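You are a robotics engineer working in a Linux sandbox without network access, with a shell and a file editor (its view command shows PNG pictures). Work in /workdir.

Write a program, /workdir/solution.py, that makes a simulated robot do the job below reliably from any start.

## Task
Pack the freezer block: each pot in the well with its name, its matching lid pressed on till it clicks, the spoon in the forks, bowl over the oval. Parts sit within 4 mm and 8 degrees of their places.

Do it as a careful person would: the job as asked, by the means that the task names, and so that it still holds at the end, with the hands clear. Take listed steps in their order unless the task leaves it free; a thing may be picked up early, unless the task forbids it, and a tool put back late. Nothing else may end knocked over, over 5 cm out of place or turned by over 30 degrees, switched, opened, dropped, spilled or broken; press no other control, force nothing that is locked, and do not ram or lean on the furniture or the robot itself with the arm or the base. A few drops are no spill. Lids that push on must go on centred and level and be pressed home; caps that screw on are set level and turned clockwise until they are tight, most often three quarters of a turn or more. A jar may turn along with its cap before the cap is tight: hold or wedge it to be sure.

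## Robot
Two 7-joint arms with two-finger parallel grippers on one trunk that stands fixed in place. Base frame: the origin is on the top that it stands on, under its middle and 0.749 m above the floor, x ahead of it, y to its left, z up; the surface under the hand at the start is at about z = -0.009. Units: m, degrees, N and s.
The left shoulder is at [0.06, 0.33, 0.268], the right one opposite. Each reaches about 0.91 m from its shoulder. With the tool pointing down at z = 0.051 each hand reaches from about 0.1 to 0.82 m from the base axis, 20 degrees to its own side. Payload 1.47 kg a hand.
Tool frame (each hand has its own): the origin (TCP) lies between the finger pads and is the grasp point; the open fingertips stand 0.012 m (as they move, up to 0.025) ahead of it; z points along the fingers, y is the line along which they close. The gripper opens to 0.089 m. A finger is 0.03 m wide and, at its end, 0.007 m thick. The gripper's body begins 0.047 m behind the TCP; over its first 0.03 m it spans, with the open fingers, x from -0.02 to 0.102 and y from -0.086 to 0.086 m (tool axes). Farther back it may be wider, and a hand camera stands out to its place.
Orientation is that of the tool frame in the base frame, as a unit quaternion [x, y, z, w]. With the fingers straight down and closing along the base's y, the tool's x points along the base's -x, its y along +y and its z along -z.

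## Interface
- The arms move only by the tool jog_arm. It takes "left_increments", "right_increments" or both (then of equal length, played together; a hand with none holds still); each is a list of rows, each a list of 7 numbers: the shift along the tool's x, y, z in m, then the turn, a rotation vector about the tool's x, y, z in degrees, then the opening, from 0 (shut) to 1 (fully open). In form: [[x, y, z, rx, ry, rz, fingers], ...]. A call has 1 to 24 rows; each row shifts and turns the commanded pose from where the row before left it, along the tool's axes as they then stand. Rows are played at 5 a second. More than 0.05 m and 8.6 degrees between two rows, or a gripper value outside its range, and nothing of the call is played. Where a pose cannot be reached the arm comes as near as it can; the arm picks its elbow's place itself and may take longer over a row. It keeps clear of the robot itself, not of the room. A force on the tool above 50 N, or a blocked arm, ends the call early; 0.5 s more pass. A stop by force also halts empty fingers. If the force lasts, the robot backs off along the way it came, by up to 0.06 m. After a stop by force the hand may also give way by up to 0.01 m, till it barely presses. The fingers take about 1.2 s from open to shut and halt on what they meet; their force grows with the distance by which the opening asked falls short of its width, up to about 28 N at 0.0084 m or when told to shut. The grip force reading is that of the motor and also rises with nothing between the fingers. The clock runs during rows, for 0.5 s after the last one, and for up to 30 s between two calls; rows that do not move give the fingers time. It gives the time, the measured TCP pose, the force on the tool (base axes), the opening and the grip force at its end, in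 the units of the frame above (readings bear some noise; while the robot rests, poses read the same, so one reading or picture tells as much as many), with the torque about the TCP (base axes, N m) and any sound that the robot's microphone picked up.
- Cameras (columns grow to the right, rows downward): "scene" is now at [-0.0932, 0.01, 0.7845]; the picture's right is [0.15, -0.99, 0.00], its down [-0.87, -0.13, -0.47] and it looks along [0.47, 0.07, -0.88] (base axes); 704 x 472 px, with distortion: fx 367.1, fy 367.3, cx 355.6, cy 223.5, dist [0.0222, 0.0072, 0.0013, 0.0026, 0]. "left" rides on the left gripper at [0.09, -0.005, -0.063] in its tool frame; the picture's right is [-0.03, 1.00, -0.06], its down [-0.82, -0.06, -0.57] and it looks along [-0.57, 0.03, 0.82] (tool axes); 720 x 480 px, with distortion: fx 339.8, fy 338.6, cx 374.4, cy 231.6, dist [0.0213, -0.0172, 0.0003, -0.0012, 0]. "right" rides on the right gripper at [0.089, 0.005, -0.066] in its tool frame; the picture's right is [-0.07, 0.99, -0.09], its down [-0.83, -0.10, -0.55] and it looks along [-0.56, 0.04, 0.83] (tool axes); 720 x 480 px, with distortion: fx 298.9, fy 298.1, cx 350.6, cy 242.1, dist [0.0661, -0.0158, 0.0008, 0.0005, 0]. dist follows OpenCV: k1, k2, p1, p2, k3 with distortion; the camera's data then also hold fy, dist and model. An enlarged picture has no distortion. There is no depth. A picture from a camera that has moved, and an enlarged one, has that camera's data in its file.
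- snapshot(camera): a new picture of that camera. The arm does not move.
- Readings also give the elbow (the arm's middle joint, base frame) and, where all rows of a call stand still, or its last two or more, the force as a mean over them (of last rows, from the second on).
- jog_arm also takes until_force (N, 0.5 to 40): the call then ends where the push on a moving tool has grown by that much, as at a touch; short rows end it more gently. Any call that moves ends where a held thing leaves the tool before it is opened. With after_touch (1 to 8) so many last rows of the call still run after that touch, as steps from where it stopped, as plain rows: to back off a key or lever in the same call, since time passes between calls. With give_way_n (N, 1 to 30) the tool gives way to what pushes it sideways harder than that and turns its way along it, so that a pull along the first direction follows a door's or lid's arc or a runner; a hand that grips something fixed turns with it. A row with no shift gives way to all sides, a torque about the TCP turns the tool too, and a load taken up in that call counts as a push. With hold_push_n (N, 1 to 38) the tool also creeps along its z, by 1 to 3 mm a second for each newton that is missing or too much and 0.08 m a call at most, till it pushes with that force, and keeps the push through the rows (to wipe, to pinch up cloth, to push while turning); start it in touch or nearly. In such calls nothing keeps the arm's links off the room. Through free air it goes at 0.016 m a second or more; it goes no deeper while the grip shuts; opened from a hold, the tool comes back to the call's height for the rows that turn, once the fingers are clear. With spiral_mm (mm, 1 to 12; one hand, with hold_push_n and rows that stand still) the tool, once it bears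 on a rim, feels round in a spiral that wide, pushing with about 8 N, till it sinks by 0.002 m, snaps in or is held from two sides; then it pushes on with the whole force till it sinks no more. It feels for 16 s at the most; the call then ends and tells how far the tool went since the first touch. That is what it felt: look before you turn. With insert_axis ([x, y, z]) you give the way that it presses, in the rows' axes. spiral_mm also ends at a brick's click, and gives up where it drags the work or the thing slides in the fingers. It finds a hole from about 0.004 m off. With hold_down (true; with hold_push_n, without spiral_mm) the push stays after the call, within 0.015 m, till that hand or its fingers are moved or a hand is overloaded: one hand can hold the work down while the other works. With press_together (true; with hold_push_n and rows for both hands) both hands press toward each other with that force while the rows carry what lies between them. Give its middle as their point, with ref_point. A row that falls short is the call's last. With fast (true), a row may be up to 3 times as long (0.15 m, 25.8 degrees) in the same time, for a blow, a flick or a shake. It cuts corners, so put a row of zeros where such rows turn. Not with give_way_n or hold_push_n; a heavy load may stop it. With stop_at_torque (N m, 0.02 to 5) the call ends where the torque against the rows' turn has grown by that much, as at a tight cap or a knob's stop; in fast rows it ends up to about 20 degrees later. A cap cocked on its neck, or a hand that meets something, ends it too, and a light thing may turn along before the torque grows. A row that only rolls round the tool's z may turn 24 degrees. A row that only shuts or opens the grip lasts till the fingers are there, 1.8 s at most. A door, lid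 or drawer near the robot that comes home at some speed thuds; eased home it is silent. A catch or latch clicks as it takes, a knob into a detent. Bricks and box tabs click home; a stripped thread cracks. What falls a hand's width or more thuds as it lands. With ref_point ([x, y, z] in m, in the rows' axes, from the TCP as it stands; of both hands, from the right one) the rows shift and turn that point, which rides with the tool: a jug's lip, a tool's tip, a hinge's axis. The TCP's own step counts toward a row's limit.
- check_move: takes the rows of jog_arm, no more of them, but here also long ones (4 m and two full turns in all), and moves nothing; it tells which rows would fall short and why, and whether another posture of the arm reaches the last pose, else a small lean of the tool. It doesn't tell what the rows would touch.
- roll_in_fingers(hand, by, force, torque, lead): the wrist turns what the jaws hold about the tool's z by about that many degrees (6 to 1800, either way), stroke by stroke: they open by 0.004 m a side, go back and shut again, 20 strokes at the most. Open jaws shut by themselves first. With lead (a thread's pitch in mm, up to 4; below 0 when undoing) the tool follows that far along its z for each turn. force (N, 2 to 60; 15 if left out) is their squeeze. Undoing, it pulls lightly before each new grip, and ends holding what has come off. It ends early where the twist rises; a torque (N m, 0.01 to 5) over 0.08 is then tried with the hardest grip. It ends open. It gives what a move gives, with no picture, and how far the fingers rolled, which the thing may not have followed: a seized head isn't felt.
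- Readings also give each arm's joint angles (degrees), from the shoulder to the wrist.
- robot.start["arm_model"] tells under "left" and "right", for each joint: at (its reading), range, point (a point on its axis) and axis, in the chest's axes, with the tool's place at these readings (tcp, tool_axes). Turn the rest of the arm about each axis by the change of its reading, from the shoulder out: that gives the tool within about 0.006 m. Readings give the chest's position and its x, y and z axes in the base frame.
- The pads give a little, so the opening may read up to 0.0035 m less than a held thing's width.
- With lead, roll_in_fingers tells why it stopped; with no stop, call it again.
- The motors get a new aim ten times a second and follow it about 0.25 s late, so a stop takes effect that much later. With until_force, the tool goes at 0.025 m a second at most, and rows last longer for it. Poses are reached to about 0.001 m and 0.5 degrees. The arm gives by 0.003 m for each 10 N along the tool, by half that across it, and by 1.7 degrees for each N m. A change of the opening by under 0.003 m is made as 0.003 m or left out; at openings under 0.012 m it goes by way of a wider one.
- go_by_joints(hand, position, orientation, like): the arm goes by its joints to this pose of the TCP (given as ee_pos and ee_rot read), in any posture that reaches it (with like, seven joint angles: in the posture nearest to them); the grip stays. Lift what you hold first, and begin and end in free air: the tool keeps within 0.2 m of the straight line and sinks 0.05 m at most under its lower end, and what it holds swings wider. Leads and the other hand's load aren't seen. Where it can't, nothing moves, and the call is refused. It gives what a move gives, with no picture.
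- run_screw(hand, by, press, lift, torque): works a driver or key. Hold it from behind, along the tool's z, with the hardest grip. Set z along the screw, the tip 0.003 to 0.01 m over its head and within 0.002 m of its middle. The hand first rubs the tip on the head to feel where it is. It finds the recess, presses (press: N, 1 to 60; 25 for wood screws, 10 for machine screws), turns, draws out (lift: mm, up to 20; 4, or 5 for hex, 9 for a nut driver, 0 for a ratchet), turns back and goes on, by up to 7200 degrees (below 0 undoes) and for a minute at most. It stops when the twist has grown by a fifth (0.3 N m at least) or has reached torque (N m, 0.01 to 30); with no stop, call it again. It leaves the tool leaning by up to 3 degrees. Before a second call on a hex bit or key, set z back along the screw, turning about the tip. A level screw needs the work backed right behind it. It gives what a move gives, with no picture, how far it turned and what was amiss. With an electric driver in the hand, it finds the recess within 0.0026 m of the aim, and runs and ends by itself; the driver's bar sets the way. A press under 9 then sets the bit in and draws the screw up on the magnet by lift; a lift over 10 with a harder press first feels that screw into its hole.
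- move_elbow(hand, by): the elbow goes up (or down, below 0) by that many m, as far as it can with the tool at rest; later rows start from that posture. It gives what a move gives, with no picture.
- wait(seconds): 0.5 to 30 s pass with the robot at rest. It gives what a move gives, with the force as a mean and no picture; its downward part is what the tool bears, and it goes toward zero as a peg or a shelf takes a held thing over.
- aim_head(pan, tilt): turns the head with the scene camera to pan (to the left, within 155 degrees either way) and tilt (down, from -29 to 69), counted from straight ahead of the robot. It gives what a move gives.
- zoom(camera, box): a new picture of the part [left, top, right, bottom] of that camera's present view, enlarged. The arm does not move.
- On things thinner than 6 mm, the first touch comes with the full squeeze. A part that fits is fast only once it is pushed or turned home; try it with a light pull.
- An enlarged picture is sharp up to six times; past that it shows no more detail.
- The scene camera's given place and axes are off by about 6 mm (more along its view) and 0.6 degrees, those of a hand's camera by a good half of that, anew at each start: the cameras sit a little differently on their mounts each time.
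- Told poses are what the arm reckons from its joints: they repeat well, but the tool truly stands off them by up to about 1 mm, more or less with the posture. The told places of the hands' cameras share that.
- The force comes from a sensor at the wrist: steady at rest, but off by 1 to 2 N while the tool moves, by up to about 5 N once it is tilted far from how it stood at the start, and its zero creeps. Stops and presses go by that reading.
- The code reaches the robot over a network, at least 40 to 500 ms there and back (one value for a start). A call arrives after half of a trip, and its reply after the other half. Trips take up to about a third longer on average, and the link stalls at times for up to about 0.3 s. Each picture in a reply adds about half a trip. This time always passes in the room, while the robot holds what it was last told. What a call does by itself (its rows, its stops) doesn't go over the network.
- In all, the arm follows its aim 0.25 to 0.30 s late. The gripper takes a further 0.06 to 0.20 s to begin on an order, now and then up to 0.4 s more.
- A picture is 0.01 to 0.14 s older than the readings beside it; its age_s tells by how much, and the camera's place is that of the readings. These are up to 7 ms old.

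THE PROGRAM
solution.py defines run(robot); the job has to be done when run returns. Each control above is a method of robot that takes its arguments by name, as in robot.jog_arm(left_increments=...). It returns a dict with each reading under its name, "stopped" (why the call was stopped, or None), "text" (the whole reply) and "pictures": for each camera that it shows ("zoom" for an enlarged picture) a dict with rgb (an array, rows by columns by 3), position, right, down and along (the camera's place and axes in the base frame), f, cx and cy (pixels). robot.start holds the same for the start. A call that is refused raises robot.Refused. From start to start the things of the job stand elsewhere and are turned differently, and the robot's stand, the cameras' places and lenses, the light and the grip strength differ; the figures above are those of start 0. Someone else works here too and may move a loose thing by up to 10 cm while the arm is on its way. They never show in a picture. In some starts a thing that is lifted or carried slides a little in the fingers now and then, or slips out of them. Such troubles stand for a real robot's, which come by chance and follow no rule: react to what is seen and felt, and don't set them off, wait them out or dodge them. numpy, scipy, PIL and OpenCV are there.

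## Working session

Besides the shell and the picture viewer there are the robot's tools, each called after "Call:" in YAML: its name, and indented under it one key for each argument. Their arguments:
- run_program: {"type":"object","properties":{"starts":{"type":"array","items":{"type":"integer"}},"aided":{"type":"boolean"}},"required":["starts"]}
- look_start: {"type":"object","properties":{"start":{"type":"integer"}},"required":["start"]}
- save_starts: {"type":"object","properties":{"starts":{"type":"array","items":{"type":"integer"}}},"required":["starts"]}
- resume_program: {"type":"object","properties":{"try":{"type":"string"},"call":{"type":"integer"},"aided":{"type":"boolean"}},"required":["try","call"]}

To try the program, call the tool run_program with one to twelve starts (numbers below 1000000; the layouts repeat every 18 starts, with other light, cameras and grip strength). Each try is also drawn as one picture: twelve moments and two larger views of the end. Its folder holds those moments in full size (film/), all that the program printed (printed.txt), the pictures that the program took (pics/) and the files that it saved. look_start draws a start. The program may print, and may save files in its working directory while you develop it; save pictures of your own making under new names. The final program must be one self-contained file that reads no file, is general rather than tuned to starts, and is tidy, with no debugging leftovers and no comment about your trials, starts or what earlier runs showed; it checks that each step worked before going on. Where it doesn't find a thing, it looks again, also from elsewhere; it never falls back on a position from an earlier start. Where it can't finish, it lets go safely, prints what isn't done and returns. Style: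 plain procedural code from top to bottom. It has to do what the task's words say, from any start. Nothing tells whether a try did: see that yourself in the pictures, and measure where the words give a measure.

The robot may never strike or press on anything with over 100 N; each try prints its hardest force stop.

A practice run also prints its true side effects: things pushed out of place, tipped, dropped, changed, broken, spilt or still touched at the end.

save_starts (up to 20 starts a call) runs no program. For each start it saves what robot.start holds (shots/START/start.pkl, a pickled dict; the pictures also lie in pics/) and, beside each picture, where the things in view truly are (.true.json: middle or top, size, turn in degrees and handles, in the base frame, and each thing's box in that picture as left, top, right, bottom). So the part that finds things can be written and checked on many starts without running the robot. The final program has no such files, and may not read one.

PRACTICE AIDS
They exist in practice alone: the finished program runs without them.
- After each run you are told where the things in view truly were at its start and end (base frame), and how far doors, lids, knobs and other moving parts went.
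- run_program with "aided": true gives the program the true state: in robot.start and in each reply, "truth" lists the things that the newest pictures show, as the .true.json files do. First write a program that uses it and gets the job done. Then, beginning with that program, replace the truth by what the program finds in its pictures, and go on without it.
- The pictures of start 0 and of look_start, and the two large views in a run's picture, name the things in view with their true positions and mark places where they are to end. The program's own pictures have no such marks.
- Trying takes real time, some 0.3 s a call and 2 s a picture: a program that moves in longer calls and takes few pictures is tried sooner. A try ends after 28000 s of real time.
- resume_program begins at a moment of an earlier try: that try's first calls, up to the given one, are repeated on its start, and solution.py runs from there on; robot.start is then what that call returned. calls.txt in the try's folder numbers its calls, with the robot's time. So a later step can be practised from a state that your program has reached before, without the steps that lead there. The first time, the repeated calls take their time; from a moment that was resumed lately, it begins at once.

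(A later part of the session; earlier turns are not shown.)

```bash
cd /workdir && sed -n 371,710p p2.py
```

```text
        path = carry_path(w, room, hand, thing, held, grasp, goal)
        if path:
            park(w, OTHER[hand])
            if in_reach(w, hand, swing(w, hand, grasp), path + [goal]):
                return hand, grasp
    return None


def hover_over(w, tool):
    return raised(tool, w.table + HOVER - tool[2, 3])


def viewpoint(hand, point, twist, lean, distance):
    """A pose from which the hand's camera sees the point ahead of the fingers."""
    heading = azimuth(point - SHOULDERS[hand]) + twist
    return tool_pose(point, heading, lean) @ pose((-0.02, 0, -distance))


def views_round(w, hand, point, angles):
    """Pictures of the point from those (twist, lean, distance) that the hand can take up."""
    maps, body = height_maps(w), hand_points(FULL_WIDTH, 0)
    for twist, lean, distance in angles:
        tool = viewpoint(hand, point, twist, lean, distance)
        bearing, reach, *rest = polar_of(hand, tool)
        tool = from_polar(hand, bearing, np.clip(reach, 0.24, 0.58), *rest)
        if pose_cost(w, maps, body, hand, tool) < np.inf and travel(w, hand, tool):
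            set_fingers(w, hand, FULL_WIDTH)
            yield look(w, hand)


# -------------------------------------------------------------------------------- the steps

def calibrate(w):
    """Find the block and use its rings to correct all three cameras."""
    w.block, sightings = None, []
    for hand in SHOULDERS:
        park(w, hand)
    for camera in w.mount:
        view = look(w, camera)
        view = look_closer(w, view, search_block(view, None)[0][:3, 3], 0.2)
        found = spot_block(w, view)
        if found:
            w.block, w.scale, edges = found
            sightings.append((view, edges))
            break
    else:
        return False
    angles = [(-110, 0, 0.16), (-55, 25, 0.17), (0, -15, 0.2), (55, 25, 0.17), (110, 0, 0.16)]
    for hand in ("right", "left"):
        for view in views_round(w, hand, w.block[:3, 3], angles):
            found = spot_block(w, view)
            if found:
                sightings.append((view, found[2]))
    if len(sightings) < 5 or not adjust_cameras(w, sightings):
        return False
    name_wells(w, sightings)
    on_block = apply(inv(w.block), map_points(w.table)) / w.scale - BLOCK_TOP.mean(0)
    w.bare = (abs(on_block[..., :2]) < np.ptp(BLOCK_TOP, axis=0)[:2] / 2 + 0.06).all(-1)
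    return True


def inspect(w, thing):
    """Find from several sides how a thing lies that may have fallen; False if it is not there."""
    point = np.r_[thing.pose[:2, 3], w.table + 0.02]
    thing.pose, views = None, []
    for hand in sorted(SHOULDERS, key=lambda arm: abs(norm((point - SHOULDERS[arm])[:2]) - 0.42)):
        if len(views) < 3:
            views += views_round(w, hand, point, [(-115, -8, 0.16), (0, -8, 0.16), (115, -8, 0.16)])
    grid = np.moveaxis(np.mgrid[-30:31, -30:31, -4:16], 0, -1) * 4 * MM + point
    votes = np.zeros(grid.shape[:3])
    for view in views:
        others = [points for other in located(w) for points in pieces_of(w, other)]
        known = 1 - np.maximum(view.hidden, silhouette(view, others, MM))
        own = abs(chroma_of(view.rgb) - thing.tint) < 0.04 + abs(thing.tint) / 4
        pixels = project(view, grid).reshape(len(grid), -1, 2)
        votes += sample(np.float32(own * (0.2 + 1.8 * known) - known), pixels).reshape(votes.shape)
    votes = ndimage.gaussian_filter(votes.clip(0), 1.5)
    if votes.max() < 1:
        return False
    middle = grid[np.unravel_index(votes.argmax(), votes.shape)]
    if thing.kind == "spoon":
        turns = product(range(0, 360, 15), (0, 90, 180, 270))
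        guesses = [pose(middle, (0, 0, yaw)) @ pose(-BOWL * w.scale, (roll, 0, 0)) for yaw, roll in turns]
    else:
        turns = [(0, 0), (0, 180), *product(range(0, 360, 30), (30, 60, 90, 135))]
        guesses = [pose(middle, tilt * np.r_[direction(yaw), 0]) for yaw, tilt in turns]
    patches = [cut_patch(w, view, thing, pose(middle), 0.05, 64) for view in views]
    guesses.sort(key=lambda guess: sum((render(w, patch, thing, guess, 2) - patch.target) ** 2 @ patch.weight
                                       for patch in patches))
    place, misfit = min((fit_pose(w, thing, views, guess, ANY_WAY) for guess in guesses[:8]),
                        key=lambda fit: fit[1])
    if misfit > LOOSE_FIT:
        return False
    sunk = w.table - np.vstack(pieces_of(w, thing, place))[:, 2].min()
    thing.pose = raised(place, sunk if sunk > -3 * MM else 0)
    return True


def find_again(w, thing):
    """Look for a thing that was moved or has fallen, first nearby and then all over the table."""
    if thing.pose is not None and inspect(w, thing):
        return True
    for _ in range(3):
        survey(w, overviews(w))
        if thing.pose is None:
            return False
        suspect = SimpleNamespace(kind=thing.kind, pose=thing.pose)
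        if not thing.tumbled or inspect(w, thing):
            return True
        w.clutter.append(suspect)
    return False


def track(w, hand, thing):
    """Update the thing's place from the hand's picture; gives its displacement, or None."""
    freedoms = SLIDING if thing.kind == "spoon" or abs(thing.pose[2, 2]) < 0.9 else SLIDING[:2]
    place, misfit = fit_pose(w, thing, [look(w, hand)], thing.pose, freedoms)
    if misfit > LOOSE_FIT:
        thing.tumbled = True
        return None
    displacement, thing.pose = place @ inv(thing.pose), place
    return displacement


def holding(w, hand):
    return w.reading[hand + "_width"] > w.opening[hand] * FULL_WIDTH + 4 * MM


def pick(w, hand, thing, grasp):
    """Close in on the thing under the hand's camera and grip it."""
    width = GRIP_WIDTH[thing.kind] * w.scale
    if not travel(w, hand, hover_over(w, grasp)):
        return False
    w.opening[hand] = (width + PLAY) / FULL_WIDTH
    top = np.vstack(pieces_of(w, thing))[:, 2].max()
    above = top + 0.012 - apply(grasp, gripper_pieces(width)[0])[:, 2].min()
    for height, step, options in ((above + 0.02, 0.03, {}), (0, 0.005, {"until_force": 6})):
        displacement = track(w, hand, thing)
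        if displacement is None or gap_between(displacement @ grasp, grasp) > 0.008:
            return False
        grasp = displacement @ grasp
        goals = [raised(grasp, max(height, above)), raised(grasp, height)]
        if not move(w, hand, goals, step, **options):
            if gap_between(measured(w, hand), grasp) > 3 * MM:
                thing.tumbled = True
                return False
            move(w, hand, [raised(w.aim[hand], 4 * MM)])
    set_fingers(w, hand, width - SQUEEZE)
    thing.tumbled = not holding(w, hand) or abs(w.reading[hand + "_width"] - width) > 6 * MM
    return not thing.tumbled


def held_pose(w, hand, thing, held, view):
    """Where the thing sits in the fingers: it can slide between the pads and pivot about them."""
    tool, zero = measured(w, hand), np.zeros(3)
    freedoms = [np.r_[tool[:3, 0], zero], np.r_[tool[:3, 1], zero], np.r_[tool[:3, 2], zero], np.r_[zero, tool[:3, 1]]]
    place, misfit = fit_pose(w, thing, [view], tool @ held, freedoms, stiffness=0.3)
    thing.pose = place if misfit < LOOSE_FIT else tool @ held
    return inv(tool) @ thing.pose


def insert(w, hand, thing, held):
    """Lower the held thing into its seat; True once it is felt to be all the way in."""
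    seat = seat_of(w, thing)
    if thing.kind != "spoon":
        seat = seat @ pose(turn=(0, 0, azimuth((inv(seat) @ thing.pose)[:, 0])))
    goal = seat @ inv(held)
    if not move(w, hand, [raised(goal, SEAT_DEPTH[thing.kind] * w.scale + 4 * MM)], 0.01, until_force=8):
        return False
    down = (-goal[2, :3]).tolist()
    for feel_round in (False, True):
        if feel_round:
            move(w, hand, [w.aim[hand]] * 4, hold_push_n=10, spiral_mm=4, insert_axis=down)
        below = raised(w.aim[hand], goal[2, 3] - 4 * MM - w.aim[hand][2, 3])
        move(w, hand, [below], 0.002, until_force=9, give_way_n=2)
        if not holding(w, hand):
            return False
        if measured(w, hand)[2, 3] - goal[2, 3] < SEAT_SLACK[thing.kind]:
            thing.pose = seat
            return True
    return False


def deliver(w, hand, thing):
    """Carry the held thing into its seat or, where that fails, to a free spot on the table."""
    held = inv(measured(w, hand)) @ thing.pose
    held = held_pose(w, hand, thing, held, look(w, hand))
    survey(w, [look(w, "scene")])
    for attempt in range(5):
        room = room_for(w, thing)
        places = places_for(w, room, hand, thing, held, free_spot(w, room, hand, thing))
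        for _, goal, in_seat in sorted(places, key=lambda place: place[0]):
            path = carry_path(w, room, hand, thing, held, w.aim[hand], goal)
            if path and (attempt < 3 or not in_seat) and in_reach(w, hand, path + [goal]):
                break
        else:
            break
        arrived = move(w, hand, path, 0.03)
        thing.pose = measured(w, hand) @ held
        if not holding(w, hand):
            break
        view, planned = look(w, hand), seat_of(w, thing)
        held = held_pose(w, hand, thing, held, view)
        if arrived and not in_seat:
            move(w, hand, [raised(goal, -0.01)], 0.003, until_force=4)
            thing.pose = measured(w, hand) @ held
            thing.tumbled = tilt_of(thing.pose) > 8 or not holding(w, hand)
            return
        if arrived and (follow_block(w, view) or follow_block(w, look(w, "scene")) or attempt):
            if gap_between(planned, seat_of(w, thing)) < 0.01 and insert(w, hand, thing, held):
                return
        if not holding(w, hand):
            break
    thing.tumbled = True
    if holding(w, hand):
        move(w, hand, [raised(w.aim[hand], w.table - w.aim[hand][2, 3])], 0.005, until_force=4)


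def let_go(w, hand, thing):
    if holding(w, hand):
        set_fingers(w, hand, w.reading[hand + "_width"] + PLAY)
    rise(w, hand, 0.12)


def touch_top(w, thing):
    """Set nearly shut fingers lightly on the middle of a lid; gives the hand, or None."""
    maps, body = room_for(w, thing).gripping, hand_points(PRESS_WIDTH, 0)
    point = thing.pose[:3, 3] + (0, 0, LID_HALF * w.scale + tip_length(PRESS_WIDTH))
    options = [(pose_cost(w, maps, body, hand, tool) + 3 * gap_between(tool, w.aim[hand])
                + norm(turn_between(tool, w.aim[hand])) / 40, tool, hand) for hand in SHOULDERS
               for tool in (tool_pose(point, heading) for heading in range(0, 360, 15))]
    for _, tool, hand in best_few(options, 8):
        path = [raised(tool, 0.04)]
        if gap_between(path[0], w.aim[hand]) > 0.03 or norm(turn_between(tool, w.aim[hand])) > 45:
            park(w, OTHER[hand])
            path = swing(w, hand, path[0])
        if in_reach(w, hand, path + [tool]) and move(w, hand, path):
            set_fingers(w, hand, PRESS_WIDTH)
            move(w, hand, [raised(tool, 0.01)], 0.02)
            move(w, hand, [raised(tool, -0.014)], 0.0015, until_force=3)
            return hand
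    return None


def fingertip_height(w, hand):
    return measured(w, hand)[2, 3] - tip_length(w.reading[hand + "_width"])


def press_lid(w, lid):
    """Press a lid that lies level on its pot until it clicks; True if it is home."""
    hand = touch_top(w, lid)
    if hand is None:
        return False
    home = seat_of(w, lid)[2, 3] + LID_HALF * w.scale
    if -2 * MM < fingertip_height(w, hand) - home < 3.5 * MM:
        for force in (20, 38, 40):
            move(w, hand, [raised(w.aim[hand], -0.02)], 0.0015, until_force=force)
            proud = fingertip_height(w, hand) - home
            move(w, hand, [raised(w.aim[hand], 0.015)], 0.01)
            if w.clicked and proud < 1.2 * MM:
                break
    else:
        proud = np.inf
    rise(w, hand, 0.12)
    return proud < (1.2 if w.clicked else 0.5) * MM


def is_seated(w, thing):
    offset = inv(seat_of(w, thing)) @ thing.pose
    turned = abs(azimuth(offset[:, 0])) if thing.kind == "spoon" else 0
    return norm(offset[:2, 3]) < 2.8 * MM and abs(offset[2, 3]) < 3.5 * MM and max(tilt_of(offset), turned) < 6


def looks_seated(w, thing, view):
    thing.pose, misfit = fit_pose(w, thing, [view], seat_of(w, thing), ANY_WAY, stiffness=0.5)
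    return misfit < LOOSE_FIT and is_seated(w, thing)


def pack(w, thing):
    """Bring one part into its seat, finding and gripping it anew as often as that takes."""
    w.clicked = False
    for _ in range(12):
        if thing.pose is None or thing.tumbled:
            if not find_again(w, thing):
                return False
            thing.tumbled = False
        if is_seated(w, thing):
            thing.pose = seat_of(w, thing)
            if thing.kind != "lid" or press_lid(w, thing):
                return True
        plan = plan_pick(w, thing)
        if plan is None:
            return False
        hand, grasp = plan
        thing.tried.append(grasp)
        if pick(w, hand, thing, grasp):
            w.held = thing
            deliver(w, hand, thing)
            w.held = None
        let_go(w, hand, thing)
        if thing.kind != "lid" and not thing.tumbled and is_seated(w, thing):
            thing.tumbled = not looks_seated(w, thing, look(w, hand))
    return False


def name_of(thing):
    return "spoon" if thing.kind == "spoon" else f"{FOODS[thing.colour]} {thing.kind}"


def run(robot):
    w = SimpleNamespace(robot=robot, reading=robot.start, clicked=False, held=None, clutter=[],
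                        mount={camera: np.eye(4) for camera in ("scene", "left", "right")},
                        block=None, scale=1.0, table=0.0, bare=np.ones(MAP_SIZE, bool))
    w.aim = {hand: measured(w, hand) for hand in SHOULDERS}
    w.opening = dict.fromkeys(SHOULDERS, 1.0)
    w.things = [SimpleNamespace(kind=kind, colour=colour, tint=COLOURS[colour], pose=None,
                                tumbled=False, packed=False, tried=[])
                for kind, colour in [*product(("pot", "lid"), FOODS), ("spoon", "pink")]]
    if not any(calibrate(w) for _ in range(3)):
        print("Not done: the freezer block was not found, so nothing was packed.")
        return
    survey(w, overviews(w))
    order = sorted(w.things[:-1], key=lambda thing: (thing.kind == "lid", abs(w.wells[thing.colour][0])))
    pots = {thing.colour: thing for thing in w.things if thing.kind == "pot"}
    for _ in range(3):
        for thing in order + w.things[-1:]:
            if not thing.packed and (thing.kind != "lid" or pots[thing.colour].packed):
                thing.packed = pack(w, thing)
        for hand in SHOULDERS:
            park(w, hand)
        if all(thing.packed for thing in w.things):
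            break
    left = [name_of(thing) for thing in w.things if not thing.packed]
    print("Not done: " + ", ".join(left) if left else "The freezer block is packed.")
```

```bash
cd /workdir && cat ik.py dev.py ed.py mk.sh rp.py t3.py el.py tr.py mont.py
```

```text
UPPER_ARM, FOREARM, WRIST_OFFSET = 0.2977, 0.3512, 0.076
UPPER_ARM_CRANK, FOREARM_CRANK = 10.16, 12.75


def unit(vector):
    return vector / (norm(vector) + 1e-12)


def angle_about(axis, first, second):
    return azimuth((first @ second, np.linalg.det([axis, first, second])))


def posture(hand, tool):
    """Joint angles, elbow and wrist centre for a tool pose, with the arm in an upright plane."""
    flange, along = apply(tool, WRIST) - SHOULDERS[hand], tool[:3, 2]
    forearm = unit(flange * (1, 1, 0))
    for _ in range(8):
        across = unit(forearm - forearm @ along * along)
        wrist = flange - WRIST_OFFSET * across
        span = np.clip(norm(wrist), 0.1, UPPER_ARM + FOREARM - MM)
        outward, up = unit(wrist * (1, 1, 0)), np.array([0, 0, 1])
        upper = azimuth((wrist[2], wrist @ outward)) - np.degrees(
            np.arccos((UPPER_ARM ** 2 + span ** 2 - FOREARM ** 2) / (2 * UPPER_ARM * span)))
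        elbow = UPPER_ARM * direction(upper) @ (up, outward)
        lower = azimuth(np.array([up, outward]) @ (wrist - elbow)) + FOREARM_CRANK
        forearm = direction(lower) @ (up, outward)
    hinge = np.cross(across, along)
    joints = [-SIDE[hand] * azimuth(wrist), upper - UPPER_ARM_CRANK, 0, lower - upper + UPPER_ARM_CRANK,
              -SIDE[hand] * angle_about(-forearm, hinge, np.cross(up, outward)),
              angle_about(hinge, forearm, along), -SIDE[hand] * angle_about(along, across, tool[:3, 0])]
    return SimpleNamespace(joints=np.array(joints), span=norm(wrist),
                           elbow=SHOULDERS[hand] + elbow, wrist=SHOULDERS[hand] + wrist)


# ---- development harness
import pickle as _pk, time as _time, traceback as _tb
_LOG=[]; _T={}; _OUT=[]; _N=[0]; _W=[None]
def _say(*a): _OUT.append('%d %.0fs '%(_N[0],_W[0].reading['time_s'])+' '.join(str(x) for x in a))
def _tname(t): return 'weaning spoon' if t.kind=='spoon' else FOODS[t.colour]+' pot' if t.kind=='pot' else t.colour+' pot lid'
def _mm(v): return np.round(np.array(v)*1e3,1).tolist()
def _where(t):
    if t.pose is None: return name_of(t)+' ?'
    s='%s %s tilt %.1f'%(name_of(t),_mm(t.pose[:3,3]),tilt_of(t.pose))+(' TUMBLED' if t.tumbled else '')
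    T=_T.get(_tname(t))
    if T: s+=' err %s truetilt %s'%(_mm(t.pose[:3,3]-T['centre']),T['tilt'])+(' yawerr %.1f'%wrap(azimuth(t.pose[:,0])-T['yaw']) if t.kind=='spoon' else '')
    return s
def _hand(w,h):
    r=w.reading; return '%s %s w%.1f F%s J%s'%(h,_mm(r[h+'_ee_pos']),1e3*r[h+'_width'],r[h+'_contact_force'],np.round(r[h+'_joint angles']).astype(int).tolist())
def _after(name,f):
    g=globals()[name]
    def wrapped(*a,**k):
        r=g(*a,**k); f(r,*a,**k); return r
    globals()[name]=wrapped
def _call(r,w,name,**k):
    _W[0]=w; _N[0]+=1
    for t in r.get('truth') or []: _T[t['name']]=t
    _LOG.append((name,k,{a:({c:{x:y for x,y in p.items() if x!='rgb'} for c,p in b.items()} if a=='pictures' else b) for a,b in r.items()}))
    if r.get('heard'): _say('   HEARD',r['heard'])
    if r.get('stopped') and 'as much as' not in r['stopped']: _say('   STOP',r['stopped'][:220])
    if name=='check_move' and 'fall short' in r['text']: _say('   short',r['text'][r['text'].index('fall short'):][:170].replace('\n',' '))
    if name=='jog_arm' and 'out of reach' in r['text']: _say('   OUT OF REACH')
_after('call',_call)
_FIT=[0]
_after('fit_pose',lambda r,*a,**k:_FIT.__setitem__(0,round(float(r[1]),2)))
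_after('move',lambda r,w,h,g,step=0,**k:(k or not r) and _say('   move',r,{a:b for a,b in k.items() if a!='insert_axis'},_hand(w,h),'off',_mm((measured(w,h)-g[-1])[:3,3])))
_after('adjust_cameras',lambda r,w,s:_say('adjust',r,''.join(v.camera[0] for v,_ in s),np.round([np.median(abs(ring_errors(*x,w.block,w.scale))) for x in s],2).tolist(),_mm(w.block[:3,3]),round(w.scale,4),'table',_mm(w.table),_T.get('freezer block',{}).get('foot_top_z'),{c:_mm(m[:3,3]) for c,m in w.mount.items()}))
_after('sight_things',lambda r,w,v,k:r and _say('  sight',v.camera,[(s.kind,np.round(s.pose[:2,3],2).tolist(),round(float(s.misfit),2),round(np.angle(s.tint,deg=True)),round(float(abs(s.tint)),2)) for s in r]))
_after('survey',lambda r,w,v:not isinstance(v,list) and [_say(' survey',_where(t)) for t in w.things if not t.packed])
_after('plan_pick',lambda r,w,t:_say('PLAN',name_of(t),r and (r[0],np.round(polar_of(*r[:2]),2).tolist())))
_after('track',lambda r,w,h,t:_say('  track',_where(t),_FIT[0]))
_after('pick',lambda r,w,h,t,g:_say('  pick',r,_hand(w,h)))
_after('held_pose',lambda r,w,h,t,held,v:_say('  held',_mm(r[:3,3]),'change',_mm((r-held)[:3,3]),np.round(norm(turn_between(r,held)),1),_where(t),_FIT[0]))
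_after('follow_block',lambda r,w,v:_say('  block',r,_mm(w.block[:3,3]),round(azimuth(w.block[:,0]),2)))
_after('insert',lambda r,w,h,t,held:_say('  insert',r,'off seat',_mm((measured(w,h)@held-seat_of(w,t))[:3,3])))
_after('inspect',lambda r,w,t:_say('  INSPECT',r,_where(t),_FIT[0]))
_after('touch_top',lambda r,w,t:_say('  touch',r,r and _mm(fingertip_height(w,r)-t.pose[2,3]-LID_HALF*w.scale)))
_after('press_lid',lambda r,w,t:_say('  press',r,w.clicked))
_after('looks_seated',lambda r,w,t,v:_say('  looks',r,_mm((t.pose-seat_of(w,t))[:3,3]),_where(t),_FIT[0]))
_after('pack',lambda r,w,t:_say('PACKED' if r else 'FAILED',_where(t)))
_run=run
def run(robot):
    try: _run(robot)
    except Exception: _OUT.append(_tb.format_exc()); print(_tb.format_exc()[-900:])
    finally:
        open('log.txt','w').write('\n'.join(_OUT)+'\n')
        _pk.dump(({a:b for a,b in robot.start.items() if a!='pictures'},_LOG),open('log.pkl','wb'))
def edit(f,*pairs):
    s=open(f).read()
    for a,b in zip(pairs[::2],pairs[1::2]):
        assert s.count(a)==1,(s.count(a),a)
        s=s.replace(a,b)
    open(f,'w').write(s)
def redef(f,new):
    import re
    s=open(f).read()
    for part in re.split(r'\n\n\n(?=def )',new.strip('\n')):
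        name=part.split('(')[0]+'('
        a=s.index('\n'+name)+1; m=s.find('\n\n\n',a); b=m if m>0 else len(s.rstrip('\n'))
        s=s[:a]+part+s[b:]
    open(f,'w').write(s)
#!/bin/bash
cd /workdir; cat p1.py p2.py > prog.py; cat prog.py "$@" > solution.py
import pickle,glob,cv2,numpy as np,re,os
def load(d):
    S,L=pickle.load(open(d+'/log.pkl','rb'))
    fs=sorted([f for f in glob.glob(d+'/pics/*.png') if not os.path.basename(f).startswith('000_')],key=lambda f:int(os.path.basename(f).split('_')[0]))
    ps=[p for _,_,r in L for p in (r.get('pictures') or {}).values()]
    if len(fs)!=len(ps): print('pictures',len(fs),len(ps))
    for f,p in zip(fs,ps): p['file']=f
    return S,L
def rgb(p): return dict(p,rgb=cv2.imread(p['file'])[...,::-1].copy())
import prog
from prog import *
from tr import *
from t1 import world
from mont import mont
import time,sys
prog.in_reach=lambda *a:True; prog.park=lambda *a:None
def tname(t): return 'weaning spoon' if t.kind=='spoon' else FOODS[t.colour]+' pot' if t.kind=='pot' else t.colour+' pot lid'
def make(i):
    s=start(i); w=world(s); T=truth(i); b=T['freezer block']; w.scale=b['size'][0]/.24; w.table=b['foot_top_z'][0]
    w.block=pose((*b['centre'][:2],w.table+.024*w.scale),(0,0,b['yaw']))@pose((0,.021*w.scale,0))
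    w.aim={h:lookout(h) for h in SHOULDERS}
    w.wells=pickle.load(open('w0.pkl','rb')).wells
    w.things=[SimpleNamespace(kind=k,colour=c,tint=COLOURS[c],pose=None,tumbled=False,packed=False,tried=[]) for k,c in [*product(('pot','lid'),FOODS),('spoon','pink')]]
    for t in w.things:
        if tname(t) in T: t.pose=pose(T[tname(t)]['centre'],(0,0,T[tname(t)]['yaw'])); t.pose=raised(t.pose,w.table-np.vstack(pieces_of(w,t))[:,2].min())
    on=apply(inv(w.block),map_points(w.table))/w.scale-BLOCK_TOP.mean(0); w.bare=(abs(on[...,:2])<np.ptp(BLOCK_TOP,axis=0)[:2]/2+.06).all(-1)
    v=make_view(w,'scene',s['pictures']['scene']); note_bare_table(w,v); return w,v
if __name__=='__main__':
  ims=[]
  for i in map(int,sys.argv[2:]):
    w,v=make(i); im=sample(v.rgb,project(v,map_points(w.table))); im=np.clip(255*(im/255)**.7,0,255); im[~w.bare]*=(1,.7,.7); im=np.ascontiguousarray(im.astype(np.uint8)[...,::-1])
    px=lambda p:np.int32(np.transpose(cells_of(np.array(p))[::-1])).copy()
    out=[]; t0=time.time()
    for t in located(w):
        p=plan_pick(w,t)
        if p is None: out.append(tname(t)+' NONE'); continue
        h,g=p; room=room_for(w,t); body=room.body; held=inv(g)@t.pose
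        for c,goal,seat in sorted(places_for(w,room,h,t,held,free_spot(w,room,h,t)),key=lambda p:p[0]):
            path=carry_path(w,room,h,t,held,g,goal)
            if path: break
        out.append('%s%s%d:%.0f+%.0f%s^%d'%(t.kind[0],h[0].upper(),round(polar_of(h,g)[5]),pose_cost(w,room.gripping,body,h,g),c,'' if seat else 'RELAY',1e3*(max(q[2,3] for q in path)-g[2,3])))
        col=(255,255,0) if h=='left' else (0,255,255)
        cv2.polylines(im,[px([q[:3,3] for q in path])],False,col,1)
        cv2.polylines(im,[px(apply(g,[(0,-.04,.02),(0,.04,.02),(0,0,.02),(.04,0,.02)]))],False,col,2)
        t.pose=seat_of(w,t)
    print(i,' '.join(out),round(time.time()-t0),len(body)); im=np.ascontiguousarray(im[::-1,::-1]); cv2.putText(im,str(i),(5,30),0,1,(0,255,255),2); ims.append(im)
  mont(sys.argv[1],ims,3,.72)
from prog import *
import pickle,sys
def swivel(h,r):
    t=pose(r[h+'_ee_pos'],Rotation.from_quat(r[h+'_ee_rot']).as_rotvec(degrees=True)); p=polar_of(h,t); e=np.array(r[h+'_elbow'])-SHOULDERS[h]
    return p,e[:2]@direction(p[0]),e[:2]@direction(p[0]+90)
if __name__=='__main__':
  S,L=pickle.load(open(sys.argv[1]+'/log.pkl','rb')); h=sys.argv[2]
  for n,(name,k,r) in enumerate([('start',{h+'_increments':[]},S)]+L):
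    if (h+'_increments' in k or k.get('hand')==h) and name!='check_move' and int(sys.argv[3])<=n<int(sys.argv[4]):
        p,a,b=swivel(h,r); print(n,name[:4],r['time_s'],len(k.get(h+'_increments',[])),'polar %.0f %.2f %.2f tw %.0f lean %.0f'%(*p[:4],p[5]),np.round(r[h+'_joint angles']).astype(int).tolist(),'elbow',np.round(r[h+'_elbow'],2),'side %.2f'%b)
import json,pickle,numpy as np
def truth(i):
    T={}
    for c in ('scene','left','right'):
        for t in json.load(open(f'shots/{i}/pics/000_{c}.true.json'))['things']: T[t['name']]=t
    return T
def start(i): return pickle.load(open(f'shots/{i}/start.pkl','rb'))
import sys,cv2,numpy as np
def mont(out,files,cols=2,scale=1.0):
    ims=[cv2.imread(f) if isinstance(f,str) else f for f in files]
    h=max(i.shape[0] for i in ims); w=max(i.shape[1] for i in ims)
    rows=(len(ims)+cols-1)//cols
    M=np.zeros((rows*h,cols*w,3),np.uint8)
    for k,i in enumerate(ims):
        i=i.copy()
        if isinstance(files[k],str): cv2.putText(i,files[k].split('/')[-1],(3,i.shape[0]-6),0,.5,(0,255,255),1)
        M[k//cols*h:k//cols*h+i.shape[0],k%cols*w:k%cols*w+i.shape[1]]=i
    if scale!=1: M=cv2.resize(M,None,fx=scale,fy=scale,interpolation=cv2.INTER_AREA if scale<1 else cv2.INTER_CUBIC)
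    cv2.imwrite(out,M)
if __name__=='__main__': mont(sys.argv[1],sys.argv[4:],int(sys.argv[2]),float(sys.argv[3]))
```

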